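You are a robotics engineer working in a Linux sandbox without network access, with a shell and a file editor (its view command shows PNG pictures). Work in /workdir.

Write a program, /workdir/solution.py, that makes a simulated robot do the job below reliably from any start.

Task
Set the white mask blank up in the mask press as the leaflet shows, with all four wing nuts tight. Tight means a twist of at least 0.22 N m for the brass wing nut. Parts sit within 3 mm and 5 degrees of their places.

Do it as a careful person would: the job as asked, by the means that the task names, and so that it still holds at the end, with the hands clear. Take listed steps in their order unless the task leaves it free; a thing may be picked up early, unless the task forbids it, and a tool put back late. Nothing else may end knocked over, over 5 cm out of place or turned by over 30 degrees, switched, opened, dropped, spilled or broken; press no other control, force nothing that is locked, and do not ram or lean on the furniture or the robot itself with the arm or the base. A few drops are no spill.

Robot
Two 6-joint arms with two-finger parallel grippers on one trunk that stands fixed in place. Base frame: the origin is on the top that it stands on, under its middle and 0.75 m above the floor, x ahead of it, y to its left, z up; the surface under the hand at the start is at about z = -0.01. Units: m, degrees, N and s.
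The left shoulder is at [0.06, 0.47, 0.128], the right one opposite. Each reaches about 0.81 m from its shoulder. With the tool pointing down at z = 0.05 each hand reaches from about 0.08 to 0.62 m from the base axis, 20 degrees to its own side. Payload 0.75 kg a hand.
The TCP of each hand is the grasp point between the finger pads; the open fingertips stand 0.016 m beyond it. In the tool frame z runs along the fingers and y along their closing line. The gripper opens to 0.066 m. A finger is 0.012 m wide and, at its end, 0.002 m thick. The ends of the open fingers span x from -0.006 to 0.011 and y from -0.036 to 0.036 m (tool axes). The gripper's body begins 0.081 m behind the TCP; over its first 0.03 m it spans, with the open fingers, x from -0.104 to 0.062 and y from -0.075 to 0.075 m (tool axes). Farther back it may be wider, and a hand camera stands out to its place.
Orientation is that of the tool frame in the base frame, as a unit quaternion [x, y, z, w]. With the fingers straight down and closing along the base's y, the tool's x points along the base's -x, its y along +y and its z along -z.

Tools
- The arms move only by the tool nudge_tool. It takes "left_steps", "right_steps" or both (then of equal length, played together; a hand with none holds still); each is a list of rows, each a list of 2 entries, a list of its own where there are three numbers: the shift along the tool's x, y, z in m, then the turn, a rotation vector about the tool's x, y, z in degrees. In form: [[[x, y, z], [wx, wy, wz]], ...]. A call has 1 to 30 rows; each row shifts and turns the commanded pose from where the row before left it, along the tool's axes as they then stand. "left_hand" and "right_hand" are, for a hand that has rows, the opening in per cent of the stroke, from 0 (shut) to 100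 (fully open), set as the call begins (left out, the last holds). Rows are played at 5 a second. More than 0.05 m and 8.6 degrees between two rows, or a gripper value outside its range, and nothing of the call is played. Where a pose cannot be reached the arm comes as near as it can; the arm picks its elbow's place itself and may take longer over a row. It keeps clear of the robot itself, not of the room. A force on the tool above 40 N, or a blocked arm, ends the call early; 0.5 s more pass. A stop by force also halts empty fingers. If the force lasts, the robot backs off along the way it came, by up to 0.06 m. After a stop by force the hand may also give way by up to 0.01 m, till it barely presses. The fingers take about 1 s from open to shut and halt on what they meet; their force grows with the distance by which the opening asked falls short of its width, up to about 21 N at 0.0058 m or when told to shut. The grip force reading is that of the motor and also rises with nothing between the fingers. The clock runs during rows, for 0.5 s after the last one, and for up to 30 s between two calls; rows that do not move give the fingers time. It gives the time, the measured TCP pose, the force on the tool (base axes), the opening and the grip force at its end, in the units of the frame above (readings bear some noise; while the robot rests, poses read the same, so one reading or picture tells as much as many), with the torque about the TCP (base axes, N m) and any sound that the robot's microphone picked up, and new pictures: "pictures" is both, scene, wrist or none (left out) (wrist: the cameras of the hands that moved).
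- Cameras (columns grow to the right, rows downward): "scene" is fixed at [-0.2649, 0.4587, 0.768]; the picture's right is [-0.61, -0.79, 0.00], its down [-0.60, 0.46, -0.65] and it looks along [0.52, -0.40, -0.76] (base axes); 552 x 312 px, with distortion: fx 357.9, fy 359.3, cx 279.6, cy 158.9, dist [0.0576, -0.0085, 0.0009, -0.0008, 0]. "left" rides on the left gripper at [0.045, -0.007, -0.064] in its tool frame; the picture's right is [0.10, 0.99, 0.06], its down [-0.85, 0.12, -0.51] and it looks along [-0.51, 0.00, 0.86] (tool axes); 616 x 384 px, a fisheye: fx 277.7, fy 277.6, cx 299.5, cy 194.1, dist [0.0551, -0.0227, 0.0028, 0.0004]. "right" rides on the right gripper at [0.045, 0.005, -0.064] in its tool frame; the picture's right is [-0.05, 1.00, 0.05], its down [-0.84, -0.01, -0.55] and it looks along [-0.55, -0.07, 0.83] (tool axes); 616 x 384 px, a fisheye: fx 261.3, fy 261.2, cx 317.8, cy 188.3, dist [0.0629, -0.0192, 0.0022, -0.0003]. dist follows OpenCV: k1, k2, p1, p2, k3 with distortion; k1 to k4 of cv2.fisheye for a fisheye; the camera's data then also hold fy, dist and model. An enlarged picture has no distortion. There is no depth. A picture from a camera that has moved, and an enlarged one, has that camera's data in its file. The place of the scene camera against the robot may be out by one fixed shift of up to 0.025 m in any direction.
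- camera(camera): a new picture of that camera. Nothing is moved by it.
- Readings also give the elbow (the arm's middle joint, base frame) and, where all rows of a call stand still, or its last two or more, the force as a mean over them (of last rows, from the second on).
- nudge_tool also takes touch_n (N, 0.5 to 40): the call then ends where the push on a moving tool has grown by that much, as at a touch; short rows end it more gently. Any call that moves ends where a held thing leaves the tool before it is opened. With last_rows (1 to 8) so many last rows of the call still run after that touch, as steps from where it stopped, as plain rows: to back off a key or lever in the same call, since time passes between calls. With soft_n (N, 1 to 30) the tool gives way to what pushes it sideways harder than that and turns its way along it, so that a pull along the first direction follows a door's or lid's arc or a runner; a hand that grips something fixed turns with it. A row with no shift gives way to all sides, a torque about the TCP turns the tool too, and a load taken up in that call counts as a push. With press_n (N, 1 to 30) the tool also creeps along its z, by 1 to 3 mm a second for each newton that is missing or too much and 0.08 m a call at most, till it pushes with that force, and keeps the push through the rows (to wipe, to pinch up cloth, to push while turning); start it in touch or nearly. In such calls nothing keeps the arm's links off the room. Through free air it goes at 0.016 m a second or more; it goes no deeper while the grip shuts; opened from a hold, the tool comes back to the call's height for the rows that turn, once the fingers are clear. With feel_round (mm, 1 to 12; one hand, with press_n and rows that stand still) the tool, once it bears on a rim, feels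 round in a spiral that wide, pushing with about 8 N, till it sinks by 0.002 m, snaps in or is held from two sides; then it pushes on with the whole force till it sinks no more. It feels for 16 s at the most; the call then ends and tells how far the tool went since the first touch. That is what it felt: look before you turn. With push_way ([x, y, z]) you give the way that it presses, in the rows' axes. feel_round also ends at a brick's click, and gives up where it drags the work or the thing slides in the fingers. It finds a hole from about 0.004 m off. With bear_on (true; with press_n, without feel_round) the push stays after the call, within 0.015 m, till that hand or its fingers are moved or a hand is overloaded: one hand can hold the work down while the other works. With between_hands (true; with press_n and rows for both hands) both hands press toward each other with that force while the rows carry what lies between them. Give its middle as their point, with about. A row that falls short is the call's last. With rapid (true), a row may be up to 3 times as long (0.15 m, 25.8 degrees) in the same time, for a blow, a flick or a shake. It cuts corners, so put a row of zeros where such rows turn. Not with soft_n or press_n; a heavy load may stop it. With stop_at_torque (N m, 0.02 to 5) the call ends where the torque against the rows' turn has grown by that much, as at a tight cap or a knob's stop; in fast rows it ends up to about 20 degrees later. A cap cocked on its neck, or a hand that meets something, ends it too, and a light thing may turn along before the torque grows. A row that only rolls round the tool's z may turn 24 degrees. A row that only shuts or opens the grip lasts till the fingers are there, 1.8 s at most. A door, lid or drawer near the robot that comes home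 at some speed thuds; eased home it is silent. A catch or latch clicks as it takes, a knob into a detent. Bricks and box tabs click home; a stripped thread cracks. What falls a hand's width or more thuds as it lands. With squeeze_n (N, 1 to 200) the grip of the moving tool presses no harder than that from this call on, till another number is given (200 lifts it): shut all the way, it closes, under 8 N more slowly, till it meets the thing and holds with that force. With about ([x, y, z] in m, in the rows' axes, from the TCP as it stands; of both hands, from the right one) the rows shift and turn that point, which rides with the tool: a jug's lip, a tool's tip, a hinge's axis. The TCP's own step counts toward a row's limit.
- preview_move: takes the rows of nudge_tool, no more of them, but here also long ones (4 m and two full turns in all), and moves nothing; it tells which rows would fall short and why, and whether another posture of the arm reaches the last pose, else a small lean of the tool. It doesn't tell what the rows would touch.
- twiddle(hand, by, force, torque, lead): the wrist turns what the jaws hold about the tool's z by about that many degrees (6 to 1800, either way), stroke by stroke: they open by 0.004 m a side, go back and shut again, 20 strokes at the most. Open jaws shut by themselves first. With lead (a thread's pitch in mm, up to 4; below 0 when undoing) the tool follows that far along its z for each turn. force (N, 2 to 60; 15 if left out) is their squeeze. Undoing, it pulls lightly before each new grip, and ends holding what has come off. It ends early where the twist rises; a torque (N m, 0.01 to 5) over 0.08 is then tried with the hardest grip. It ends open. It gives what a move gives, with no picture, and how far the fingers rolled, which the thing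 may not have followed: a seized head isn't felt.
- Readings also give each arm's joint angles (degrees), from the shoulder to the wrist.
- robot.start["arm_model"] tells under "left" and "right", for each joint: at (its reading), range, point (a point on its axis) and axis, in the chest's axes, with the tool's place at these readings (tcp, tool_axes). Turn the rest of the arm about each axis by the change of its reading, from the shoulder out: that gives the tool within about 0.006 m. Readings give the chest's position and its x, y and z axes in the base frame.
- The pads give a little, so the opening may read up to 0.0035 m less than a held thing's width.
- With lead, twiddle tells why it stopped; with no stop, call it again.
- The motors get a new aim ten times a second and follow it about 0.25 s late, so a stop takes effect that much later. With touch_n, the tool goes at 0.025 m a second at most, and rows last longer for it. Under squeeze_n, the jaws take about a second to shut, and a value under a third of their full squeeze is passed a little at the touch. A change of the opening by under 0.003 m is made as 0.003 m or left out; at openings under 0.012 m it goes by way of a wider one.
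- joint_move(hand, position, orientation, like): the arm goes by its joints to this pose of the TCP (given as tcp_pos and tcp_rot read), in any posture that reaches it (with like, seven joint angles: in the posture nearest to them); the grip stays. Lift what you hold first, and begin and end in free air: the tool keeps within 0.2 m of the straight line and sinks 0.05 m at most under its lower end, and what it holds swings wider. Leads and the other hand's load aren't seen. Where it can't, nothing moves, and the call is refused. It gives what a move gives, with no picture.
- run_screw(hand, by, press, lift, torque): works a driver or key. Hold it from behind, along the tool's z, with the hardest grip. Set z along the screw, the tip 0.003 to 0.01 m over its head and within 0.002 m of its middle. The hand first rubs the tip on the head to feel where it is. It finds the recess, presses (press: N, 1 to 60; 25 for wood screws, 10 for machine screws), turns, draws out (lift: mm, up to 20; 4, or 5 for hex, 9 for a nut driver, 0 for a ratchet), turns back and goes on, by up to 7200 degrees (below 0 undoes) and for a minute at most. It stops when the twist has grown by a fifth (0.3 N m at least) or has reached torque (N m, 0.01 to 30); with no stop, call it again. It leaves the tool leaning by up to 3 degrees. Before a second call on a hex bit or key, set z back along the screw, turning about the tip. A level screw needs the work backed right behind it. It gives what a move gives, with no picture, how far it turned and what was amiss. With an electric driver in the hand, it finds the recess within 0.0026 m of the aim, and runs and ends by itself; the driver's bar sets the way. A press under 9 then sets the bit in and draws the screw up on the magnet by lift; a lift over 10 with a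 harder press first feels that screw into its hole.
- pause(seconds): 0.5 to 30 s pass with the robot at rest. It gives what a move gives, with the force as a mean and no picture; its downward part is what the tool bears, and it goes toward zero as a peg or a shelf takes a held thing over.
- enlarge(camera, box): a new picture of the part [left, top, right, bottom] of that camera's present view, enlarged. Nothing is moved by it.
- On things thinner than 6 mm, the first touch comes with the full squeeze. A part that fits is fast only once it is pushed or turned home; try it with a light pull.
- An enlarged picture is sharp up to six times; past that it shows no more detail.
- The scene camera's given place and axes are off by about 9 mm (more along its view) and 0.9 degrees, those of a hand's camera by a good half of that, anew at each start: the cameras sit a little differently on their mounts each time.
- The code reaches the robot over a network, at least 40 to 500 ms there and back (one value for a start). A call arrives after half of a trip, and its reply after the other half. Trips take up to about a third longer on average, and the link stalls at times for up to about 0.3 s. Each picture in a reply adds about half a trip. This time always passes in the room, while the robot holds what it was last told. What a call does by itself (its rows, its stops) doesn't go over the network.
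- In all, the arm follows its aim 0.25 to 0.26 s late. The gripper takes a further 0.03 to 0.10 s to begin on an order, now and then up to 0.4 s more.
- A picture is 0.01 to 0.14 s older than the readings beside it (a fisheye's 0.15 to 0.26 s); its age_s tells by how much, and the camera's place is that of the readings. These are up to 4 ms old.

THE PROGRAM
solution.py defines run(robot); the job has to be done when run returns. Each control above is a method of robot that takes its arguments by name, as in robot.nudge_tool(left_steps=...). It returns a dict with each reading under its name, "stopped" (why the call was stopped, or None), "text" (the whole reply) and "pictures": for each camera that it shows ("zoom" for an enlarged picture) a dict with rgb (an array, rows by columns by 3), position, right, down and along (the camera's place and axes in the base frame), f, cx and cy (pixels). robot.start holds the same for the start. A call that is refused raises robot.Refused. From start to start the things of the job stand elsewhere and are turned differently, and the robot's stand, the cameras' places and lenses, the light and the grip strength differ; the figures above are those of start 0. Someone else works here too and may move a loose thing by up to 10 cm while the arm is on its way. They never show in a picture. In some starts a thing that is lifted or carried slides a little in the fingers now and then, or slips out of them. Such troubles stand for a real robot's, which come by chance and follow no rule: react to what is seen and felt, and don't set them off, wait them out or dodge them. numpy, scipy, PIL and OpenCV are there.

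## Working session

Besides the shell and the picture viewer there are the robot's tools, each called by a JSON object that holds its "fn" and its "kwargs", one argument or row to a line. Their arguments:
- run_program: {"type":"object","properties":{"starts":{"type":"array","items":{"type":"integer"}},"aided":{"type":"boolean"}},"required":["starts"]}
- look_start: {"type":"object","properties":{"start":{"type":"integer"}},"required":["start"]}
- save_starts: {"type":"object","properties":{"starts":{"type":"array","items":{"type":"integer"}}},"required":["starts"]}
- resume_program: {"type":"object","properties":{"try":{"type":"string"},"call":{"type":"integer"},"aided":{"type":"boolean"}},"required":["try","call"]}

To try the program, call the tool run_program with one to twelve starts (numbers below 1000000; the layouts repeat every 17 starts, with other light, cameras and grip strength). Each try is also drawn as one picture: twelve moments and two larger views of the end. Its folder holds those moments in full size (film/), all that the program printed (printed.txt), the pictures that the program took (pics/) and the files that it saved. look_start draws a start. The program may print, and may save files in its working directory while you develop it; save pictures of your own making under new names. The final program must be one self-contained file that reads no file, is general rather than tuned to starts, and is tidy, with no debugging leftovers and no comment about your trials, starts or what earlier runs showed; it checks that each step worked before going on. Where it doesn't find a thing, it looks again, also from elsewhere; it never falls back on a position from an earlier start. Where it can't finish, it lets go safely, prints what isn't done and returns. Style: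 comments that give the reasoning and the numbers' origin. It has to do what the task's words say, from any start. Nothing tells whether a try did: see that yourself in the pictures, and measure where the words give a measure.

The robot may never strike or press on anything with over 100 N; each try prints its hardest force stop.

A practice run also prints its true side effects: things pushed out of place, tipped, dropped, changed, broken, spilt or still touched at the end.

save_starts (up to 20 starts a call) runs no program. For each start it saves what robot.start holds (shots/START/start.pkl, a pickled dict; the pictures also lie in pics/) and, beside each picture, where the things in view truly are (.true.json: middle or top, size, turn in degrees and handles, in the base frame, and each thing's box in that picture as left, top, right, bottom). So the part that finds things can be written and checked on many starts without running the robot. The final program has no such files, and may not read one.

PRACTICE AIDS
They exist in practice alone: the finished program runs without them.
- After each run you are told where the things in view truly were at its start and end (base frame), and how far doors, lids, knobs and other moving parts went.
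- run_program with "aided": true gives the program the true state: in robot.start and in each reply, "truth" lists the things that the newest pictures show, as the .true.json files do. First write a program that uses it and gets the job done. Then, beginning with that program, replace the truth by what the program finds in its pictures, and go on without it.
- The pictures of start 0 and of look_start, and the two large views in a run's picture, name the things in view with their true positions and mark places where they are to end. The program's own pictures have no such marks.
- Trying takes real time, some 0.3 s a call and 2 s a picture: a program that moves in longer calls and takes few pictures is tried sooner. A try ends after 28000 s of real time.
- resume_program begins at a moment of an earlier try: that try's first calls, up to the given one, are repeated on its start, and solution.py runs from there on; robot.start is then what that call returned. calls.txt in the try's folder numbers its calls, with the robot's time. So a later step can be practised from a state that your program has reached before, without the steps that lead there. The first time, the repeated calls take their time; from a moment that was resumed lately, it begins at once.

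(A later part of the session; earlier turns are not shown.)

{"fn": "run_program", "kwargs": {
  "starts": [100,101,102,103,104,105]
}}

```text
start 100: the program ran to its end; ended at 2122 s after 1847 calls; force stops 0; side effects: none; picture: runs/045_start100/film.png
truly, at the start (base frame, m): mask press middle [0.26, 0.086, 0.057], turned -95.0 degrees; red eye block middle [0.189, 0.277, 0.028], turned 6.0 degrees; red eye block middle [0.246, 0.359, 0.028], turned -30.0 degrees; white mask blank middle [0.366, 0.311, 0.024], turned 86.0 degrees; wooden top mould middle [0.322, -0.174, 0.037], turned 80.0 degrees; blue clamp bar middle [0.208, -0.198, 0.008], turned 7.0 degrees; blue clamp bar middle [0.129, -0.259, 0.008], turned 155.0 degrees; black collar middle [0.141, -0.063, 0.007], turned -52.0 degrees; black collar middle [0.454, 0.488, -0.001], turned -124.0 degrees; black collar middle [0.166, 0.175, 0.007], turned -2.0 degrees; black collar middle [0.219, 0.425, 0.007], turned -149.0 degrees; brass wing nut middle [0.211, 0.466, 0.013], turned 90.0 degrees; brass wing nut middle [0.279, 0.256, 0.013], turned -79.0 degrees; brass wing nut middle [0.287, 0.506, 0.004], turned -50.0 degrees; brass wing nut middle [0.153, 0.063, 0.013], turned 88.0 degrees; press project board middle [0.283, 0.084, -0.002], turned -95.0 degrees
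truly, at the end (base frame, m): mask press middle [0.259, 0.088, 0.057], turned -96.0 degrees; red eye block middle [0.259, 0.125, 0.046], turned -107.0 degrees; red eye block middle [0.252, 0.053, 0.046], turned -85.0 degrees; white mask blank middle [0.263, 0.088, 0.048], turned -96.0 degrees; wooden top mould middle [0.26, 0.088, 0.063], turned -96.0 degrees; blue clamp bar middle [0.252, 0.014, 0.082], turned 84.0 degrees; blue clamp bar middle [0.266, 0.162, 0.082], turned -96.0 degrees; black collar middle [0.185, 0.022, 0.093], turned -58.0 degrees; black collar middle [0.199, 0.169, 0.093], turned 164.0 degrees; black collar middle [0.318, 0.007, 0.092], turned -70.0 degrees; black collar middle [0.333, 0.156, 0.093], turned 102.0 degrees; brass wing nut middle [0.318, 0.008, 0.107], turned 166.0 degrees; brass wing nut middle [0.333, 0.156, 0.107], turned -27.0 degrees; brass wing nut middle [0.2, 0.169, 0.107], turned 33.0 degrees; brass wing nut middle [0.185, 0.021, 0.107], turned 2.0 degrees; purple ribbon reel middle [0.069, -0.628, 0.002], turned -94.0 degrees
The mask is in the press and all four wing nuts are tight.

start 101: the program ran to its end; ended at 1976 s after 1660 calls; force stops 0; side effects: none; picture: runs/045_start101/film.png
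truly, at the start (base frame, m): mask press middle [0.285, -0.052, 0.058], turned -85.0 degrees; red eye block middle [0.209, 0.091, 0.029], turned -40.0 degrees; red eye block middle [0.272, 0.114, 0.029], turned 67.0 degrees; white mask blank middle [0.347, 0.213, 0.026], turned 84.0 degrees; wooden top mould middle [0.401, -0.363, 0.034], turned -62.0 degrees; blue clamp bar middle [0.287, -0.314, 0.009], turned -164.0 degrees; blue clamp bar middle [0.235, -0.324, 0.009], turned -167.0 degrees; black collar middle [0.17, 0.354, 0.0], turned 147.0 degrees; black collar middle [0.219, 0.355, 0.0], turned -120.0 degrees; black collar middle [0.141, 0.237, 0.0], turned 26.0 degrees; black collar middle [0.26, 0.312, 0.008], turned 137.0 degrees; brass wing nut middle [0.198, 0.19, 0.014], turned 161.0 degrees; brass wing nut middle [0.342, 0.35, 0.007], turned -66.0 degrees; brass wing nut middle [0.238, 0.266, 0.014], turned -134.0 degrees; brass wing nut middle [0.181, -0.197, 0.005], turned -98.0 degrees; press project board middle [0.306, -0.05, 0.0], turned -85.0 degrees
truly, at the end (base frame, m): mask press middle [0.284, -0.051, 0.058], turned -85.0 degrees; red eye block middle [0.277, -0.015, 0.048], turned -95.0 degrees; red eye block middle [0.283, -0.088, 0.048], turned 106.0 degrees; white mask blank middle [0.287, -0.051, 0.05], turned -85.0 degrees; wooden top mould middle [0.284, -0.051, 0.065], turned -85.0 degrees; blue clamp bar middle [0.29, -0.126, 0.085], turned 95.0 degrees; blue clamp bar middle [0.277, 0.024, 0.085], turned -85.0 degrees; black collar middle [0.223, -0.132, 0.095], turned -80.0 degrees; black collar middle [0.345, 0.029, 0.095], turned -9.0 degrees; black collar middle [0.358, -0.121, 0.095], turned -48.0 degrees; black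 collar middle [0.209, 0.018, 0.095], turned -155.0 degrees; brass wing nut middle [0.21, 0.018, 0.11], turned 5.0 degrees; brass wing nut middle [0.222, -0.132, 0.11], turned 11.0 degrees; brass wing nut middle [0.345, 0.03, 0.11], turned 18.0 degrees; brass wing nut middle [0.358, -0.12, 0.11], turned -159.0 degrees; purple ribbon reel middle [0.193, -0.802, 0.003], turned -85.0 degrees
The mask is in the press and all four wing nuts are tight.

start 102: the program ran to its end; ended at 2345 s after 1993 calls; force stops 0; side effects: none; picture: runs/045_start102/film.png
truly, at the start (base frame, m): mask press middle [0.257, 0.002, 0.054], turned 178.0 degrees; red eye block middle [0.222, 0.169, 0.024], turned 154.0 degrees; red eye block middle [0.201, 0.378, 0.016], turned 141.0 degrees; white mask blank middle [0.357, 0.313, 0.017], turned -105.0 degrees; wooden top mould middle [0.388, -0.271, 0.034], turned 96.0 degrees; blue clamp bar middle [0.307, -0.32, 0.004], turned -168.0 degrees; blue clamp bar middle [0.244, -0.371, 0.004], turned 4.0 degrees; black collar middle [0.198, 0.207, 0.003], turned -37.0 degrees; black collar middle [0.138, 0.21, -0.005], turned -84.0 degrees; black collar middle [0.125, 0.338, -0.001], turned 96.0 degrees; black collar middle [0.159, 0.318, 0.003], turned -149.0 degrees; brass wing nut middle [0.173, 0.125, 0.009], turned 59.0 degrees; brass wing nut middle [0.245, 0.243, 0.009], turned 140.0 degrees; brass wing nut middle [0.23, 0.348, 0.009], turned -26.0 degrees; brass wing nut middle [0.181, -0.207, 0.0], turned -62.0 degrees; press project board middle [0.306, -0.025, -0.006], turned -84.0 degrees
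truly, at the end (base frame, m): mask press middle [0.257, 0.003, 0.054], turned 177.0 degrees; red eye block middle [0.22, 0.009, 0.043], turned 8.0 degrees; red eye block middle [0.294, 0.005, 0.043], turned -13.0 degrees; wooden top mould middle [0.257, 0.002, 0.06], turned 177.0 degrees; blue clamp bar middle [0.182, 0.008, 0.08], turned 177.0 degrees; blue clamp bar middle [0.333, -0.002, 0.08], turned -3.0 degrees; black collar middle [0.186, 0.076, 0.09], turned -160.0 degrees; black collar middle [0.178, -0.06, 0.09], turned -143.0 degrees; black collar middle [0.329, -0.069, 0.09], turned 5.0 degrees; black collar middle [0.337, 0.067, 0.09], turned 92.0 degrees; brass wing nut middle [0.185, 0.075, 0.105], turned 41.0 degrees; brass wing nut middle [0.178, -0.061, 0.105], turned -19.0 degrees; brass wing nut middle [0.337, 0.067, 0.105], turned -165.0 degrees; brass wing nut middle [0.329, -0.069, 0.105], turned -164.0 degrees; purple ribbon reel middle [0.203, -0.779, -0.002], turned -84.0 degrees; blue gem packet middle [0.108, -0.784, -0.002], turned -78.0 degrees
The mask is in the press and all four wing nuts are tight.

start 103: the program ran to its end; ended at 2213 s after 1814 calls; force stops 0; side effects: none; picture: runs/045_start103/film.png
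truly, at the start (base frame, m): mask press middle [0.265, -0.075, 0.066], turned -88.0 degrees; red eye block middle [0.24, 0.339, 0.026], turned -97.0 degrees; red eye block middle [0.144, -0.061, 0.026], turned 112.0 degrees; white mask blank middle [0.426, 0.286, 0.022], turned -83.0 degrees; wooden top mould middle [0.354, -0.319, 0.044], turned 92.0 degrees; blue clamp bar middle [0.266, -0.363, 0.014], turned -172.0 degrees; blue clamp bar middle [0.212, -0.356, 0.014], turned 179.0 degrees; black collar middle [0.261, 0.073, 0.013], turned -4.0 degrees; black collar middle [0.258, 0.177, 0.013], turned -100.0 degrees; black collar middle [0.193, 0.119, 0.013], turned 65.0 degrees; black collar middle [0.259, 0.27, 0.013], turned -52.0 degrees; brass wing nut middle [0.075, 0.017, 0.01], turned 87.0 degrees; brass wing nut middle [0.134, 0.333, 0.01], turned 128.0 degrees; brass wing nut middle [0.185, 0.235, 0.018], turned 23.0 degrees; brass wing nut middle [0.147, -0.154, 0.01], turned 90.0 degrees; press project board middle [0.288, -0.074, 0.003], turned -88.0 degrees
truly, at the end (base frame, m): mask press middle [0.265, -0.074, 0.066], turned -88.0 degrees; red eye block middle [0.26, -0.035, 0.055], turned 81.0 degrees; red eye block middle [0.262, -0.113, 0.055], turned 103.0 degrees; wooden top mould middle [0.265, -0.074, 0.073], turned -88.0 degrees; blue clamp bar middle [0.267, -0.154, 0.093], turned 91.0 degrees; blue clamp bar middle [0.262, 0.005, 0.093], turned -88.0 degrees; black collar middle [0.334, 0.008, 0.104], turned 8.0 degrees; black collar middle [0.191, 0.004, 0.104], turned -85.0 degrees; black collar middle [0.34, -0.151, 0.104], turned -127.0 degrees; brass wing nut middle [0.339, -0.152, 0.12], turned -121.0 degrees; brass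 wing nut middle [0.335, 0.008, 0.12], turned -96.0 degrees; brass wing nut middle [0.191, 0.004, 0.12], turned -95.0 degrees; brass wing nut middle [0.195, -0.156, 0.12], turned 70.0 degrees; purple ribbon reel middle [0.132, -0.819, 0.007], turned -88.0 degrees
The mask is in the press and all four wing nuts are tight.

start 104: the program ran to its end; ended at 2533 s after 1796 calls; force stops 0; side effects: none; picture: runs/045_start104/film.png
truly, at the start (base frame, m): mask press middle [0.314, 0.038, 0.055], turned -83.0 degrees; red eye block middle [0.205, 0.182, 0.027], turned -17.0 degrees; red eye block middle [0.263, 0.335, 0.027], turned 122.0 degrees; white mask blank middle [0.371, 0.305, 0.023], turned 130.0 degrees; wooden top mould middle [0.378, -0.187, 0.036], turned 105.0 degrees; blue clamp bar middle [0.3, -0.239, 0.007], turned -174.0 degrees; blue clamp bar middle [0.205, -0.239, 0.006], turned -50.0 degrees; black collar middle [0.278, 0.24, 0.006], turned 134.0 degrees; black collar middle [0.316, 0.461, -0.003], turned -36.0 degrees; black collar middle [0.174, 0.119, -0.003], turned -133.0 degrees; black collar middle [0.232, 0.402, 0.006], turned -138.0 degrees; brass wing nut middle [0.17, 0.235, 0.003], turned -68.0 degrees; brass wing nut middle [0.283, 0.409, 0.011], turned 107.0 degrees; brass wing nut middle [0.176, 0.362, 0.011], turned -158.0 degrees; brass wing nut middle [0.497, -0.236, -0.001], turned -73.0 degrees; press project board middle [0.323, 0.049, -0.003], turned -86.0 degrees
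truly, at the end (base frame, m): mask press middle [0.313, 0.038, 0.055], turned -83.0 degrees; red eye block middle [0.304, 0.074, 0.045], turned -94.0 degrees; red eye block middle [0.313, 0.002, 0.045], turned 108.0 degrees; wooden top mould middle [0.312, 0.039, 0.062], turned -83.0 degrees; blue clamp bar middle [0.322, -0.036, 0.082], turned -83.0 degrees; blue clamp bar middle [0.304, 0.113, 0.081], turned 97.0 degrees; black collar middle [0.238, 0.104, 0.092], turned -159.0 degrees; black collar middle [0.371, 0.12, 0.092], turned 107.0 degrees; black collar middle [0.388, -0.028, 0.092], turned 169.0 degrees; black collar middle [0.255, -0.043, 0.092], turned 37.0 degrees; brass wing nut middle [0.255, -0.044, 0.107], turned 21.0 degrees; brass wing nut middle [0.237, 0.104, 0.106], turned -72.0 degrees; brass wing nut middle [0.37, 0.12, 0.106], turned 103.0 degrees; brass wing nut middle [0.388, -0.028, 0.106], turned -172.0 degrees; purple ribbon reel middle [0.192, -0.701, 0.001], turned -86.0 degrees; blue gem packet middle [0.097, -0.702, 0.001], turned -80.0 degrees
The mask is in the press and all four wing nuts are tight.

start 105: the program ran to its end; ended at 2470 s after 1790 calls; force stops 0; side effects: none; picture: runs/045_start105/film.png
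truly, at the start (base frame, m): mask press middle [0.23, -0.018, 0.054], turned -18.0 degrees; red eye block middle [0.307, 0.165, 0.026], turned -142.0 degrees; red eye block middle [0.196, 0.306, 0.017], turned 73.0 degrees; white mask blank middle [0.405, 0.193, 0.022], turned 86.0 degrees; wooden top mould middle [0.33, -0.323, 0.031], turned -99.0 degrees; blue clamp bar middle [0.247, -0.287, 0.006], turned 179.0 degrees; blue clamp bar middle [0.196, -0.245, 0.006], turned 177.0 degrees; black collar middle [0.234, 0.158, 0.005], turned 161.0 degrees; black collar middle [0.18, 0.177, -0.004], turned 85.0 degrees; black collar middle [0.241, 0.252, 0.005], turned -23.0 degrees; black collar middle [0.261, 0.414, -0.004], turned -67.0 degrees; brass wing nut middle [0.41, 0.327, 0.01], turned 162.0 degrees; brass wing nut middle [0.33, 0.216, 0.01], turned 79.0 degrees; brass wing nut middle [0.286, 0.332, 0.01], turned -17.0 degrees; press project board middle [0.311, -0.022, -0.004], turned -97.0 degrees; press leaflet middle [0.564, -0.049, 0.124], turned -99.0 degrees
truly, at the end (base frame, m): mask press middle [0.228, -0.013, 0.054], turned -20.0 degrees; red eye block middle [0.193, -0.004, 0.043], turned -31.0 degrees; red eye block middle [0.261, -0.029, 0.044], turned -9.0 degrees; wooden top mould middle [0.228, -0.013, 0.06], turned -20.0 degrees; blue clamp bar middle [0.298, -0.039, 0.081], turned 160.0 degrees; blue clamp bar middle [0.157, 0.013, 0.078], turned 160.0 degrees; black collar middle [0.18, 0.077, 0.089], turned -32.0 degrees; black collar middle [0.275, -0.102, 0.091], turned -167.0 degrees; black collar middle [0.321, 0.025, 0.091], turned -178.0 degrees; black collar middle [0.134, -0.051, 0.088], turned 22.0 degrees; brass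 wing nut middle [0.18, 0.076, 0.104], turned -2.0 degrees; brass wing nut middle [0.321, 0.025, 0.106], turned -8.0 degrees; brass wing nut middle [0.275, -0.102, 0.106], turned 12.0 degrees; brass wing nut middle [0.134, -0.051, 0.103], turned 170.0 degrees; purple ribbon reel middle [0.042, -0.723, -0.001], turned -96.0 degrees
The mask is in the press and all four wing nuts are tight.
```

View /workdir/runs/045_start105/film.png

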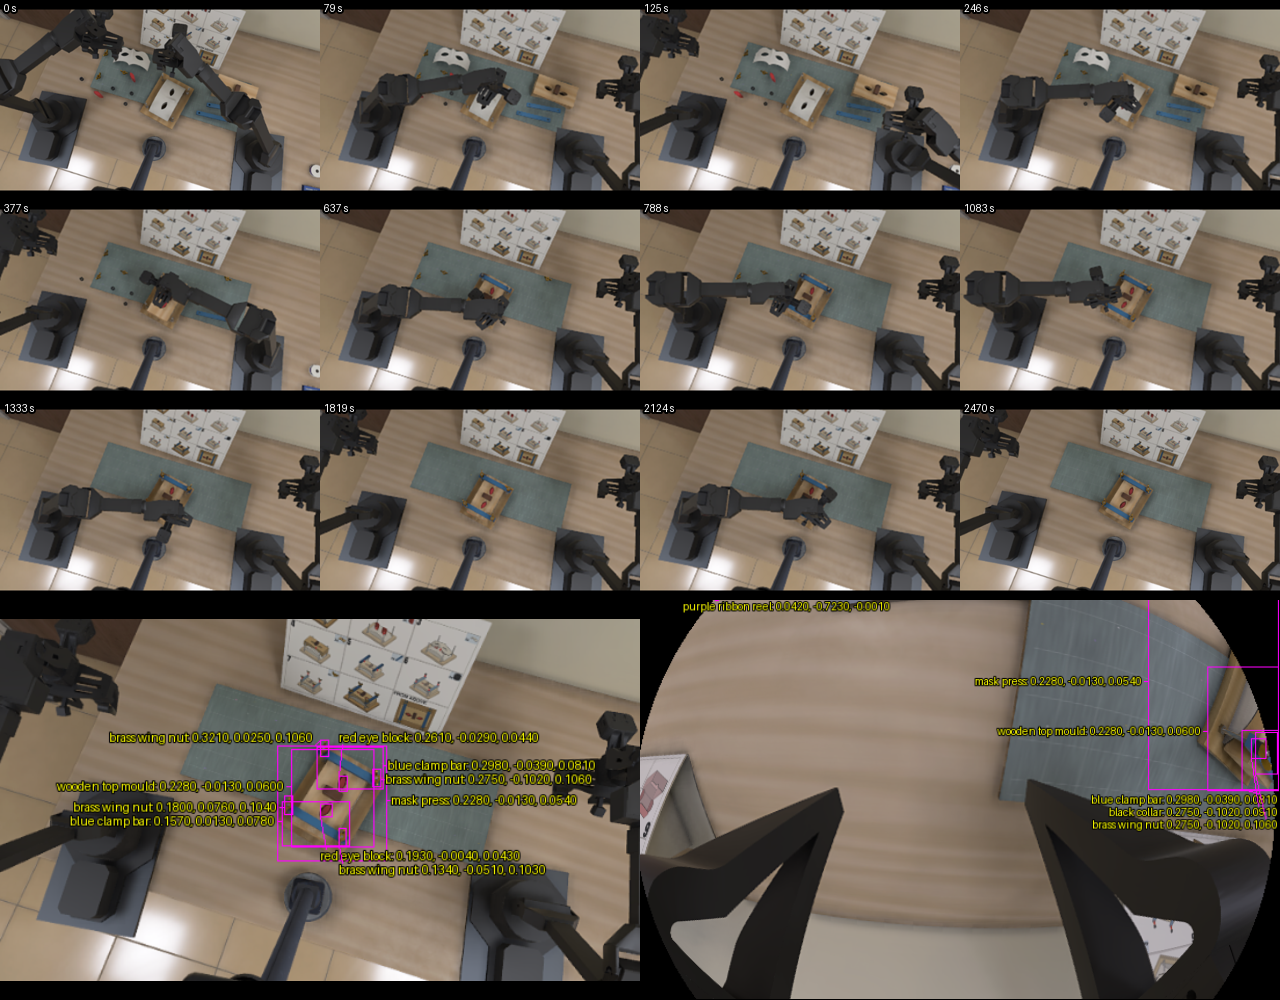

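```bash
cd /workdir && ls runs/045_start105 && cat runs/045_start10*/printed.txt && tail -5 runs/045_start105/calls.txt | cut -c1-300
```

```text
calls.txt
film
film.png
pics
printed.txt
solution.py
The mask is in the press and all four wing nuts are tight.
The mask is in the press and all four wing nuts are tight.
The mask is in the press and all four wing nuts are tight.
The mask is in the press and all four wing nuts are tight.
The mask is in the press and all four wing nuts are tight.
The mask is in the press and all four wing nuts are tight.
1786 2461.4 s enlarge
1787 2463.8 s nudge_tool
1788 2465.2 s nudge_tool
1789 2466.4 s nudge_tool
1790 2470.0 s nudge_tool
```

{"fn": "run_program", "kwargs": {
  "starts": [106,107,108,109,110,111,112,113,114,115,116]
}}

```text
start 106: the program ran to its end; ended at 2590 s after 1758 calls; force stops 0; side effects: none; picture: runs/046_start106/film.png
truly, at the start (base frame, m): mask press middle [0.267, -0.055, 0.06], turned -10.0 degrees; red eye block middle [0.25, 0.117, 0.03], turned 47.0 degrees; red eye block middle [0.256, 0.168, 0.03], turned -167.0 degrees; white mask blank middle [0.387, 0.336, 0.022], turned 118.0 degrees; wooden top mould middle [0.412, -0.338, 0.036], turned -86.0 degrees; blue clamp bar middle [0.273, -0.316, 0.01], turned -2.0 degrees; blue clamp bar middle [0.211, -0.327, 0.01], turned 176.0 degrees; black collar middle [0.173, 0.142, 0.009], turned 102.0 degrees; black collar middle [0.158, 0.225, 0.0], turned 136.0 degrees; black collar middle [0.238, 0.209, 0.009], turned 175.0 degrees; black collar middle [0.161, 0.353, 0.0], turned -41.0 degrees; brass wing nut middle [0.309, 0.198, 0.015], turned 10.0 degrees; brass wing nut middle [0.295, 0.308, 0.015], turned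 56.0 degrees; brass wing nut middle [0.257, 0.356, 0.006], turned -128.0 degrees; brass wing nut middle [0.286, 0.059, 0.015], turned -49.0 degrees; press project board middle [0.301, -0.042, 0.0], turned -90.0 degrees
truly, at the end (base frame, m): mask press middle [0.267, -0.055, 0.06], turned -11.0 degrees; red eye block middle [0.23, -0.051, 0.05], turned -22.0 degrees; red eye block middle [0.304, -0.065, 0.05], turned 0.0 degrees; wooden top mould middle [0.268, -0.054, 0.067], turned -10.0 degrees; blue clamp bar middle [0.191, -0.041, 0.087], turned -10.0 degrees; blue clamp bar middle [0.344, -0.07, 0.087], turned 169.0 degrees; black collar middle [0.203, 0.027, 0.098], turned -159.0 degrees; black collar middle [0.33, -0.137, 0.098], turned 56.0 degrees; black collar middle [0.357, -0.001, 0.098], turned -45.0 degrees; black collar middle [0.179, -0.109, 0.098], turned 102.0 degrees; brass wing nut middle [0.204, 0.028, 0.113], turned 113.0 degrees; brass wing nut middle [0.356, -0.001, 0.113], turned -146.0 degrees; brass wing nut middle [0.178, -0.109, 0.113], turned 102.0 degrees; brass wing nut middle [0.331, -0.138, 0.113], turned 56.0 degrees; purple ribbon reel middle [0.121, -0.782, 0.003], turned -90.0 degrees
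The mask is in the press and all four wing nuts are tight.

start 107: the program ran to its end; ended at 2383 s after 1902 calls; force stops 0; side effects: none; picture: runs/046_start107/film.png
truly, at the start (base frame, m): mask press middle [0.297, 0.021, 0.063], turned -94.0 degrees; red eye block middle [0.335, 0.307, 0.032], turned -104.0 degrees; red eye block middle [0.241, 0.419, 0.023], turned 122.0 degrees; white mask blank middle [0.463, 0.298, 0.024], turned 172.0 degrees; wooden top mould middle [0.347, -0.269, 0.042], turned -85.0 degrees; blue clamp bar middle [0.241, -0.276, 0.012], turned 175.0 degrees; blue clamp bar middle [0.179, -0.297, 0.012], turned 157.0 degrees; black collar middle [0.161, -0.132, 0.002], turned -158.0 degrees; black collar middle [0.287, 0.2, 0.011], turned -65.0 degrees; black collar middle [0.261, 0.264, 0.011], turned 65.0 degrees; black collar middle [0.447, 0.39, 0.002], turned 108.0 degrees; brass wing nut middle [0.299, 0.242, 0.016], turned 83.0 degrees; brass wing nut middle [0.298, 0.329, 0.016], turned -76.0 degrees; brass wing nut middle [0.315, 0.364, 0.016], turned -167.0 degrees; brass wing nut middle [0.206, -0.18, 0.016], turned -8.0 degrees; press project board middle [0.316, -0.001, 0.001], turned -94.0 degrees
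truly, at the end (base frame, m): mask press middle [0.297, 0.022, 0.063], turned -94.0 degrees; red eye block middle [0.295, 0.06, 0.052], turned -105.0 degrees; red eye block middle [0.29, -0.017, 0.052], turned 97.0 degrees; white mask blank middle [0.3, 0.021, 0.054], turned -94.0 degrees; wooden top mould middle [0.297, 0.022, 0.07], turned -94.0 degrees; blue clamp bar middle [0.291, -0.057, 0.091], turned -94.0 degrees; blue clamp bar middle [0.302, 0.1, 0.091], turned 86.0 degrees; black collar middle [0.373, 0.097, 0.101], turned 58.0 degrees; black collar middle [0.362, -0.061, 0.102], turned 167.0 degrees; black collar middle [0.231, 0.106, 0.101], turned -134.0 degrees; brass wing nut middle [0.231, 0.106, 0.117], turned -20.0 degrees; brass wing nut middle [0.373, 0.095, 0.117], turned -174.0 degrees; brass wing nut middle [0.362, -0.062, 0.117], turned 45.0 degrees; brass wing nut middle [0.22, -0.052, 0.117], turned -134.0 degrees; purple ribbon reel middle [0.08, -0.726, 0.005], turned 86.0 degrees
The mask is in the press and all four wing nuts are tight.

start 108: the program ran to its end; ended at 2458 s after 3264 calls; force stops 0; side effects: none; picture: runs/046_start108/film.png
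truly, at the start (base frame, m): mask press middle [0.292, -0.064, 0.066], turned -93.0 degrees; red eye block middle [0.237, 0.118, 0.035], turned 135.0 degrees; red eye block middle [0.134, -0.039, 0.009], turned -103.0 degrees; white mask blank middle [0.354, 0.194, 0.031], turned 88.0 degrees; wooden top mould middle [0.366, -0.307, 0.045], turned 99.0 degrees; blue clamp bar middle [0.256, -0.349, 0.014], turned -178.0 degrees; blue clamp bar middle [0.213, -0.336, 0.014], turned -178.0 degrees; black collar middle [0.17, -0.154, 0.009], turned 75.0 degrees; black collar middle [0.154, 0.318, 0.005], turned 127.0 degrees; black collar middle [0.213, 0.345, 0.005], turned -145.0 degrees; black collar middle [0.231, 0.285, 0.013], turned 34.0 degrees; brass wing nut middle [0.439, 0.192, 0.01], turned -83.0 degrees; brass wing nut middle [0.239, 0.192, 0.019], turned 166.0 degrees; brass wing nut middle [0.363, 0.335, 0.01], turned 143.0 degrees; brass wing nut middle [0.158, -0.236, 0.007], turned -88.0 degrees; press project board middle [0.301, -0.062, 0.004], turned -88.0 degrees
truly, at the end (base frame, m): mask press middle [0.292, -0.064, 0.066], turned -93.0 degrees; red eye block middle [0.289, -0.025, 0.055], turned -103.0 degrees; red eye block middle [0.285, -0.102, 0.055], turned -82.0 degrees; white mask blank middle [0.295, -0.064, 0.057], turned -93.0 degrees; wooden top mould middle [0.291, -0.064, 0.073], turned -93.0 degrees; blue clamp bar middle [0.286, -0.144, 0.093], turned 87.0 degrees; blue clamp bar middle [0.297, 0.015, 0.093], turned -93.0 degrees; black collar middle [0.358, -0.148, 0.104], turned -132.0 degrees; black collar middle [0.216, -0.14, 0.104], turned -34.0 degrees; black collar middle [0.368, 0.012, 0.104], turned -26.0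 degrees; black collar middle [0.225, 0.019, 0.104], turned 124.0 degrees; brass wing nut middle [0.367, 0.012, 0.12], turned -100.0 degrees; brass wing nut middle [0.225, 0.02, 0.12], turned 88.0 degrees; brass wing nut middle [0.216, -0.139, 0.12], turned 73.0 degrees; brass wing nut middle [0.358, -0.147, 0.12], turned 55.0 degrees; purple ribbon reel middle [0.16, -0.807, 0.008], turned -87.0 degrees
The mask is in the press and all four wing nuts are tight.

start 109: the program ran to its end; ended at 2541 s after 1862 calls; force stops 0; side effects: none; picture: runs/046_start109/film.png
truly, at the start (base frame, m): mask press middle [0.295, 0.021, 0.054], turned -94.0 degrees; red eye block middle [0.183, 0.184, 0.016], turned -79.0 degrees; red eye block middle [0.287, 0.243, 0.025], turned -170.0 degrees; white mask blank middle [0.376, 0.336, 0.017], turned 84.0 degrees; wooden top mould middle [0.398, -0.32, 0.03], turned 31.0 degrees; blue clamp bar middle [0.262, -0.255, 0.006], turned 175.0 degrees; blue clamp bar middle [0.219, -0.205, 0.006], turned -10.0 degrees; black collar middle [0.278, 0.183, 0.005], turned 54.0 degrees; black collar middle [0.19, 0.297, -0.004], turned -68.0 degrees; black collar middle [0.456, 0.326, 0.005], turned 83.0 degrees; black collar middle [0.2, 0.43, -0.004], turned -165.0 degrees; brass wing nut middle [0.281, 0.433, 0.001], turned -5.0 degrees; brass wing nut middle [0.294, 0.337, 0.01], turned 157.0 degrees; brass wing nut middle [0.291, 0.377, 0.01], turned 7.0 degrees; brass wing nut middle [0.171, -0.132, 0.005], turned -18.0 degrees; press project board middle [0.317, 0.02, -0.004], turned -94.0 degrees
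truly, at the end (base frame, m): mask press middle [0.295, 0.021, 0.054], turned -94.0 degrees; red eye block middle [0.288, -0.014, 0.043], turned -83.0 degrees; red eye block middle [0.294, 0.058, 0.043], turned 76.0 degrees; white mask blank middle [0.298, 0.021, 0.046], turned -94.0 degrees; wooden top mould middle [0.295, 0.022, 0.06], turned -94.0 degrees; blue clamp bar middle [0.3, 0.095, 0.079], turned 86.0 degrees; blue clamp bar middle [0.289, -0.052, 0.08], turned 85.0 degrees; black collar middle [0.367, 0.091, 0.089], turned -165.0 degrees; black collar middle [0.223, -0.048, 0.09], turned -172.0 degrees; black collar middle [0.234, 0.1, 0.089], turned 155.0 degrees; black collar middle [0.355, -0.057, 0.09], turned -70.0 degrees; brass wing nut middle [0.223, -0.048, 0.104], turned -119.0 degrees; brass wing nut middle [0.366, 0.09, 0.104], turned 109.0 degrees; brass wing nut middle [0.233, 0.1, 0.104], turned 121.0 degrees; brass wing nut middle [0.356, -0.057, 0.104], turned 42.0 degrees; purple ribbon reel middle [0.087, -0.706, -0.001], turned 86.0 degrees
The mask is in the press and all four wing nuts are tight.

start 110: the program ran to its end; ended at 2654 s after 1711 calls; force stops 0; side effects: none; picture: runs/046_start110/film.png
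truly, at the start (base frame, m): mask press middle [0.292, 0.091, 0.062], turned 166.0 degrees; red eye block middle [0.311, 0.353, 0.034], turned 153.0 degrees; red eye block middle [0.332, 0.254, 0.034], turned -13.0 degrees; white mask blank middle [0.434, 0.324, 0.03], turned 84.0 degrees; wooden top mould middle [0.378, -0.213, 0.043], turned 101.0 degrees; blue clamp bar middle [0.282, -0.22, 0.014], turned 11.0 degrees; blue clamp bar middle [0.214, -0.288, 0.014], turned 158.0 degrees; black collar middle [0.253, 0.244, 0.013], turned 161.0 degrees; black collar middle [0.315, 0.222, 0.013], turned 67.0 degrees; black collar middle [0.338, 0.438, 0.013], turned 159.0 degrees; black collar middle [0.301, 0.392, 0.013], turned -18.0 degrees; brass wing nut middle [0.366, 0.414, 0.019], turned 8.0 degrees; brass wing nut middle [0.224, 0.314, 0.01], turned -130.0 degrees; brass wing nut middle [0.278, 0.446, 0.019], turned -173.0 degrees; brass wing nut middle [0.2, -0.089, 0.01], turned 103.0 degrees
truly, at the end (base frame, m): mask press middle [0.291, 0.094, 0.062], turned 165.0 degrees; red eye block middle [0.327, 0.089, 0.052], turned 155.0 degrees; red eye block middle [0.256, 0.107, 0.051], turned -4.0 degrees; white mask blank middle [0.29, 0.091, 0.054], turned 165.0 degrees; wooden top mould middle [0.291, 0.094, 0.068], turned 165.0 degrees; blue clamp bar middle [0.219, 0.113, 0.087], turned -14.0 degrees; blue clamp bar middle [0.362, 0.075, 0.089], turned 165.0 degrees; black collar middle [0.345, 0.011, 0.099], turned 95.0 degrees; black collar middle [0.236, 0.178, 0.097], turned -87.0 degrees; black collar middle [0.202, 0.048, 0.097], turned 2.0 degrees; black collar middle [0.379, 0.141, 0.099], turned -169.0 degrees; brass wing nut middle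 [0.235, 0.178, 0.112], turned -111.0 degrees; brass wing nut middle [0.379, 0.141, 0.114], turned 15.0 degrees; brass wing nut middle [0.201, 0.048, 0.112], turned 69.0 degrees; brass wing nut middle [0.346, 0.01, 0.113], turned 25.0 degrees; purple ribbon reel middle [0.13, -0.669, 0.008], turned -93.0 degrees
The mask is in the press and all four wing nuts are tight.

start 111: the program ran to its end; ended at 2985 s after 2050 calls; force stops 0; side effects: none; picture: runs/046_start111/film.png
truly, at the start (base frame, m): mask press middle [0.253, 0.0, 0.062], turned -84.0 degrees; red eye block middle [0.245, 0.196, 0.033], turned -100.0 degrees; red eye block middle [0.257, 0.411, 0.024], turned 161.0 degrees; white mask blank middle [0.326, 0.23, 0.03], turned 93.0 degrees; wooden top mould middle [0.306, -0.254, 0.042], turned -84.0 degrees; blue clamp bar middle [0.216, -0.28, 0.013], turned -162.0 degrees; blue clamp bar middle [0.126, -0.29, 0.011], turned -159.0 degrees; black collar middle [0.126, 0.273, 0.004], turned 96.0 degrees; black collar middle [0.198, 0.285, 0.013], turned -54.0 degrees; black collar middle [0.358, 0.405, 0.004], turned 126.0 degrees; brass wing nut middle [0.231, 0.256, 0.018], turned -168.0 degrees; brass wing nut middle [0.249, 0.321, 0.018], turned 86.0 degrees; brass wing nut middle [0.192, 0.404, 0.009], turned -102.0 degrees; brass wing nut middle [0.126, -0.15, 0.009], turned 160.0 degrees; press project board middle [0.268, -0.003, 0.003], turned -90.0 degrees; press leaflet middle [0.549, 0.071, 0.132], turned -91.0 degrees
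truly, at the end (base frame, m): mask press middle [0.252, 0.001, 0.062], turned -85.0 degrees; red eye block middle [0.246, 0.038, 0.052], turned -96.0 degrees; white mask blank middle [0.256, 0.002, 0.054], turned -85.0 degrees; wooden top mould middle [0.253, 0.002, 0.069], turned -85.0 degrees; blue clamp bar middle [0.258, -0.074, 0.088], turned 95.0 degrees; blue clamp bar middle [0.245, 0.076, 0.088], turned -85.0 degrees; black collar middle [0.312, 0.082, 0.099], turned 41.0 degrees; black collar middle [0.326, -0.067, 0.099], turned -34.0 degrees; black collar middle [0.178, 0.071, 0.099], turned 139.0 degrees; brass wing nut middle [0.178, 0.071, 0.114], turned 97.0 degrees; brass wing nut middle [0.313, 0.082, 0.114], turned -80.0 degrees; brass wing nut middle [0.326, -0.068, 0.114], turned 98.0 degrees; brass wing nut middle [0.191, -0.079, 0.114], turned 111.0 degrees; purple ribbon reel middle [0.093, -0.744, 0.007], turned -90.0 degrees; blue gem packet middle [-0.002, -0.74, 0.006], turned -84.0 degrees
The mask is in the press and all four wing nuts are tight.

start 112: the program ran to its end; ended at 3393 s after 1956 calls; force stops 0; side effects: none; picture: runs/046_start112/film.png
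truly, at the start (base frame, m): mask press middle [0.285, -0.023, 0.06], turned -83.0 degrees; red eye block middle [0.247, 0.186, 0.03], turned 145.0 degrees; red eye block middle [0.118, 0.242, 0.005], turned 107.0 degrees; white mask blank middle [0.406, 0.278, 0.023], turned 6.0 degrees; wooden top mould middle [0.389, -0.269, 0.04], turned 101.0 degrees; blue clamp bar middle [0.292, -0.314, 0.011], turned -174.0 degrees; blue clamp bar middle [0.214, -0.303, 0.011], turned -1.0 degrees; black collar middle [0.196, 0.191, 0.01], turned -118.0 degrees; black collar middle [0.318, 0.355, 0.01], turned 88.0 degrees; black collar middle [0.227, 0.326, 0.01], turned -69.0 degrees; black collar middle [0.264, 0.379, 0.001], turned -13.0 degrees; brass wing nut middle [0.164, 0.371, 0.006], turned 17.0 degrees; brass wing nut middle [0.22, 0.275, 0.015], turned -164.0 degrees; brass wing nut middle [0.285, 0.222, 0.015], turned -153.0 degrees; brass wing nut middle [0.291, -0.18, 0.015], turned 114.0 degrees; press project board middle [0.307, -0.027, 0.001], turned -84.0 degrees
truly, at the end (base frame, m): mask press middle [0.284, -0.024, 0.06], turned -83.0 degrees; red eye block middle [0.276, 0.012, 0.049], turned 86.0 degrees; red eye block middle [0.284, -0.061, 0.049], turned -72.0 degrees; wooden top mould middle [0.283, -0.024, 0.067], turned -83.0 degrees; blue clamp bar middle [0.275, 0.05, 0.086], turned -83.0 degrees; blue clamp bar middle [0.292, -0.1, 0.086], turned -84.0 degrees; black collar middle [0.207, 0.043, 0.097], turned -22.0 degrees; black collar middle [0.342, 0.058, 0.097], turned -166.0 degrees; black collar middle [0.361, -0.092, 0.097], turned 56.0 degrees; brass wing nut middle [0.36, -0.091, 0.112], turned -107.0 degrees; brass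 wing nut middle [0.343, 0.059, 0.112], turned -136.0 degrees; brass wing nut middle [0.208, 0.043, 0.111], turned 175.0 degrees; brass wing nut middle [0.225, -0.107, 0.112], turned -154.0 degrees; purple ribbon reel middle [0.211, -0.783, 0.004], turned -84.0 degrees; blue gem packet middle [0.116, -0.788, 0.004], turned -78.0 degrees
The mask is in the press and all four wing nuts are tight.

start 113: the program ran to its end; ended at 2452 s after 2394 calls; force stops 1, the hardest at 40 N; side effects: none; picture: runs/046_start113/film.png
truly, at the start (base frame, m): mask press middle [0.314, -0.073, 0.058], turned -86.0 degrees; red eye block middle [0.303, 0.132, 0.029], turned 155.0 degrees; red eye block middle [0.159, 0.339, 0.004], turned -122.0 degrees; white mask blank middle [0.387, 0.169, 0.026], turned 83.0 degrees; wooden top mould middle [0.505, -0.415, 0.034], turned -179.0 degrees; blue clamp bar middle [0.291, -0.377, 0.009], turned 18.0 degrees; blue clamp bar middle [0.235, -0.42, 0.009], turned -169.0 degrees; black collar middle [0.186, -0.007, 0.0], turned 140.0 degrees; black collar middle [0.183, 0.05, 0.0], turned 85.0 degrees; black collar middle [0.352, 0.299, 0.008], turned 16.0 degrees; black collar middle [0.208, 0.21, 0.008], turned 12.0 degrees; brass wing nut middle [0.203, 0.14, 0.014], turned 102.0 degrees; brass wing nut middle [0.307, 0.285, 0.014], turned 98.0 degrees; brass wing nut middle [0.182, 0.259, 0.005], turned -73.0 degrees; brass wing nut middle [0.228, -0.232, 0.014], turned -158.0 degrees; press project board middle [0.335, -0.072, 0.0], turned -86.0 degrees
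truly, at the end (base frame, m): mask press middle [0.313, -0.073, 0.058], turned -87.0 degrees; red eye block middle [0.307, -0.037, 0.048], turned -96.0 degrees; red eye block middle [0.312, -0.109, 0.048], turned -75.0 degrees; wooden top mould middle [0.313, -0.072, 0.065], turned -87.0 degrees; blue clamp bar middle [0.317, -0.147, 0.084], turned -87.0 degrees; blue clamp bar middle [0.309, 0.003, 0.084], turned -87.0 degrees; black collar middle [0.25, -0.151, 0.094], turned -90.0 degrees; black collar middle [0.242, -0.002, 0.094], turned 61.0 degrees; black collar middle [0.376, 0.007, 0.094], turned 101.0 degrees; black collar middle [0.385, -0.142, 0.094], turned -73.0 degrees; brass wing nut middle [0.242, -0.002, 0.109], turned 102.0 degrees; brass wing nut middle [0.376, 0.006, 0.109], turned 100.0 degrees; brass wing nut middle [0.385, -0.143, 0.109], turned 66.0 degrees; brass wing nut middle [0.251, -0.151, 0.109], turned -127.0 degrees; purple ribbon reel middle [0.2, -0.825, 0.003], turned -87.0 degrees
The mask is in the press and all four wing nuts are tight.

start 114: the program ran to its end; ended at 2605 s after 1837 calls; force stops 0; side effects: none; picture: runs/046_start114/film.png
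truly, at the start (base frame, m): mask press middle [0.308, -0.017, 0.061], turned -97.0 degrees; red eye block middle [0.238, 0.179, 0.03], turned 57.0 degrees; red eye block middle [0.304, 0.157, 0.03], turned -20.0 degrees; white mask blank middle [0.479, 0.316, 0.022], turned -171.0 degrees; wooden top mould middle [0.362, -0.325, 0.036], turned -102.0 degrees; blue clamp bar middle [0.266, -0.265, 0.009], turned -174.0 degrees; blue clamp bar middle [0.197, -0.274, 0.009], turned 177.0 degrees; black collar middle [0.479, 0.221, 0.0], turned 172.0 degrees; black collar middle [0.209, 0.398, 0.0], turned 58.0 degrees; black collar middle [0.323, 0.372, 0.008], turned 175.0 degrees; black collar middle [0.277, 0.25, 0.008], turned -174.0 degrees; brass wing nut middle [0.287, 0.361, 0.014], turned -49.0 degrees; brass wing nut middle [0.345, 0.24, 0.014], turned 22.0 degrees; brass wing nut middle [0.199, 0.278, 0.005], turned -95.0 degrees; brass wing nut middle [0.26, -0.157, 0.014], turned 30.0 degrees; press project board middle [0.326, -0.004, -0.001], turned -93.0 degrees
truly, at the end (base frame, m): mask press middle [0.305, -0.018, 0.061], turned -97.0 degrees; red eye block middle [0.296, -0.056, 0.05], turned -86.0 degrees; red eye block middle [0.307, 0.021, 0.05], turned 72.0 degrees; white mask blank middle [0.309, -0.019, 0.052], turned -97.0 degrees; wooden top mould middle [0.305, -0.018, 0.068], turned -97.0 degrees; blue clamp bar middle [0.295, -0.096, 0.088], turned -97.0 degrees; blue clamp bar middle [0.315, 0.061, 0.088], turned 83.0 degrees; black collar middle [0.365, -0.106, 0.099], turned -45.0 degrees; black collar middle [0.225, -0.087, 0.099], turned -163.0 degrees; black collar middle [0.387, 0.051, 0.099], turned -87.0 degrees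; black collar middle [0.246, 0.07, 0.099], turned 48.0 degrees; brass wing nut middle [0.386, 0.051, 0.115], turned 122.0 degrees; brass wing nut middle [0.245, 0.069, 0.115], turned -49.0 degrees; brass wing nut middle [0.225, -0.087, 0.115], turned 138.0 degrees; brass wing nut middle [0.366, -0.106, 0.115], turned 123.0 degrees; purple ribbon reel middle [0.103, -0.732, 0.003], turned -93.0 degrees
The mask is in the press and all four wing nuts are tight.

start 115: the program ran to its end; ended at 2569 s after 1798 calls; force stops 0; side effects: none; picture: runs/046_start115/film.png
truly, at the start (base frame, m): mask press middle [0.273, -0.075, 0.063], turned -89.0 degrees; red eye block middle [0.253, 0.077, 0.033], turned 120.0 degrees; red eye block middle [0.259, 0.135, 0.033], turned -87.0 degrees; white mask blank middle [0.357, 0.176, 0.03], turned 70.0 degrees; wooden top mould middle [0.347, -0.4, 0.038], turned -94.0 degrees; blue clamp bar middle [0.257, -0.343, 0.013], turned 172.0 degrees; blue clamp bar middle [0.201, -0.371, 0.013], turned 175.0 degrees; black collar middle [0.275, 0.228, 0.012], turned -161.0 degrees; black collar middle [0.147, 0.03, 0.003], turned -98.0 degrees; black collar middle [0.194, 0.155, 0.012], turned 130.0 degrees; black collar middle [0.333, 0.305, 0.012], turned 155.0 degrees; brass wing nut middle [0.241, 0.296, 0.017], turned -96.0 degrees; brass wing nut middle [0.182, 0.337, 0.009], turned -142.0 degrees; brass wing nut middle [0.181, 0.182, 0.017], turned 163.0 degrees; brass wing nut middle [0.44, -0.347, 0.009], turned 23.0 degrees; press project board middle [0.294, -0.075, 0.003], turned -89.0 degrees
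truly, at the end (base frame, m): mask press middle [0.271, -0.075, 0.063], turned -90.0 degrees; red eye block middle [0.267, -0.113, 0.052], turned 102.0 degrees; red eye block middle [0.266, -0.037, 0.052], turned 80.0 degrees; white mask blank middle [0.275, -0.075, 0.055], turned -90.0 degrees; wooden top mould middle [0.27, -0.075, 0.07], turned -90.0 degrees; blue clamp bar middle [0.271, -0.152, 0.09], turned 90.0 degrees; blue clamp bar middle [0.27, 0.003, 0.09], turned -90.0 degrees; black collar middle [0.339, 0.003, 0.101], turned 8.0 degrees; black collar middle [0.202, -0.152, 0.101], turned 34.0 degrees; black collar middle [0.201, 0.003, 0.101], turned -98.0 degrees; black collar middle [0.34, -0.151, 0.1], turned 17.0 degrees; brass wing nut middle [0.34, 0.003, 0.116], turned -170.0 degrees; brass wing nut middle [0.341, -0.152, 0.116], turned -53.0 degrees; brass wing nut middle [0.201, 0.002, 0.116], turned -159.0 degrees; brass wing nut middle [0.202, -0.152, 0.116], turned 159.0 degrees; purple ribbon reel middle [0.13, -0.819, 0.007], turned 91.0 degrees
The mask is in the press and all four wing nuts are tight.

start 116: the program ran to its end; ended at 2237 s after 1822 calls; force stops 0; side effects: none; picture: runs/046_start116/film.png
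truly, at the start (base frame, m): mask press middle [0.252, -0.049, 0.057], turned -86.0 degrees; red eye block middle [0.275, 0.095, 0.029], turned -177.0 degrees; red eye block middle [0.146, 0.167, 0.004], turned 61.0 degrees; white mask blank middle [0.38, 0.176, 0.026], turned 99.0 degrees; wooden top mould middle [0.392, -0.301, 0.038], turned 97.0 degrees; blue clamp bar middle [0.313, -0.337, 0.01], turned 180.0 degrees; blue clamp bar middle [0.19, -0.337, 0.008], turned 70.0 degrees; black collar middle [0.187, 0.215, 0.009], turned -160.0 degrees; black collar middle [0.266, 0.25, 0.009], turned 76.0 degrees; black collar middle [0.323, 0.357, 0.001], turned -123.0 degrees; black collar middle [0.223, 0.082, 0.009], turned -64.0 degrees; brass wing nut middle [0.266, 0.185, 0.014], turned 40.0 degrees; brass wing nut middle [0.203, 0.261, 0.014], turned 15.0 degrees; brass wing nut middle [0.181, 0.338, 0.006], turned 3.0 degrees; brass wing nut middle [0.276, -0.217, 0.014], turned 36.0 degrees; press project board middle [0.321, -0.056, 0.0], turned -85.0 degrees
truly, at the end (base frame, m): mask press middle [0.25, -0.05, 0.057], turned -86.0 degrees; red eye block middle [0.244, -0.014, 0.047], turned -96.0 degrees; red eye block middle [0.248, -0.086, 0.047], turned 105.0 degrees; white mask blank middle [0.253, -0.05, 0.049], turned -86.0 degrees; wooden top mould middle [0.249, -0.05, 0.064], turned -86.0 degrees; blue clamp bar middle [0.253, -0.124, 0.083], turned 94.0 degrees; blue clamp bar middle [0.245, 0.024, 0.083], turned -86.0 degrees; black collar middle [0.311, 0.028, 0.094], turned 11.0 degrees; black collar middle [0.177, 0.019, 0.092], turned -94.0 degrees; black collar middle [0.188, -0.128, 0.092], turned 8.0 degrees; black collar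 middle [0.32, -0.119, 0.094], turned 20.0 degrees; brass wing nut middle [0.178, 0.019, 0.106], turned -149.0 degrees; brass wing nut middle [0.311, 0.028, 0.108], turned -132.0 degrees; brass wing nut middle [0.32, -0.12, 0.109], turned 89.0 degrees; brass wing nut middle [0.187, -0.128, 0.106], turned -69.0 degrees; purple ribbon reel middle [0.203, -0.808, 0.003], turned -85.0 degrees
The mask is in the press and all four wing nuts are tight.
```

```bash
cd /workdir && cmp solution.py runs/046_start116/solution.py && cmp solution.py runs/045_start100/solution.py && echo same && ls runs/046_start111/film | head -20 && for s in 045_start103 046_start107 046_start111 046_start112; do ls runs/$s/pics | grep png | tail -4; done; grep -n -v -E "nudge_tool$|enlarge$|camera$|preview_move$|pause$" runs/046_start113/calls.txt | head -20; for s in runs/045_* runs/046_*; do echo $s $(awk '{print $4}' $s/calls.txt | sort | uniq -c | tr '\n' ' '); done
```

```text
same
00_0s.png
01_76s.png
02_130s.png
03_269s.png
04_517s.png
05_789s.png
06_975s.png
07_1338s.png
08_1834s.png
09_2382s.png
10_2641s.png
11_2985s.png
985_zoom.png
992_zoom.png
995_zoom.png
999_zoom.png
967_zoom.png
980_zoom.png
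989_zoom.png
998_zoom.png
971_zoom.png
977_zoom.png
981_zoom.png
985_zoom.png
971_zoom.png
975_zoom.png
992_zoom.png
997_zoom.png
1:1 0.8 s joint_move
4:4 5.2 s joint_move
1021:1021 928.4 s joint_move
2154:2154 2187.9 s joint_move
2179:2179 2210.0 s joint_move
2203:2203 2241.6 s joint_move
2253:2253 2300.0 s joint_move
2272:2272 2317.6 s joint_move
2293:2293 2339.8 s joint_move
2310:2310 2355.1 s joint_move
2337:2337 2385.5 s joint_move
2385:2385 2441.0 s joint_move
runs/045_start100 302 enlarge 10 joint_move 1383 nudge_tool 152 preview_move
runs/045_start101 286 enlarge 12 joint_move 1277 nudge_tool 85 preview_move
runs/045_start102 310 enlarge 16 joint_move 1411 nudge_tool 256 preview_move
runs/045_start103 297 enlarge 12 joint_move 1437 nudge_tool 68 preview_move
runs/045_start104 320 enlarge 17 joint_move 1418 nudge_tool 41 preview_move
runs/045_start105 305 enlarge 12 joint_move 1459 nudge_tool 14 preview_move
runs/046_start106 286 enlarge 11 joint_move 1340 nudge_tool 121 preview_move
runs/046_start107 319 enlarge 14 joint_move 1474 nudge_tool 95 preview_move
runs/046_start108 310 enlarge 14 joint_move 1480 nudge_tool 1460 preview_move
runs/046_start109 289 enlarge 11 joint_move 1392 nudge_tool 170 preview_move
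runs/046_start110 302 enlarge 12 joint_move 1393 nudge_tool 4 preview_move
runs/046_start111 315 enlarge 10 joint_move 1532 nudge_tool 193 preview_move
runs/046_start112 323 enlarge 9 joint_move 1526 nudge_tool 98 preview_move
runs/046_start113 314 enlarge 12 joint_move 1553 nudge_tool 515 preview_move
runs/046_start114 296 enlarge 10 joint_move 1429 nudge_tool 102 preview_move
runs/046_start115 292 enlarge 17 joint_move 1340 nudge_tool 149 preview_move
runs/046_start116 292 enlarge 7 joint_move 1379 nudge_tool 144 preview_move
```

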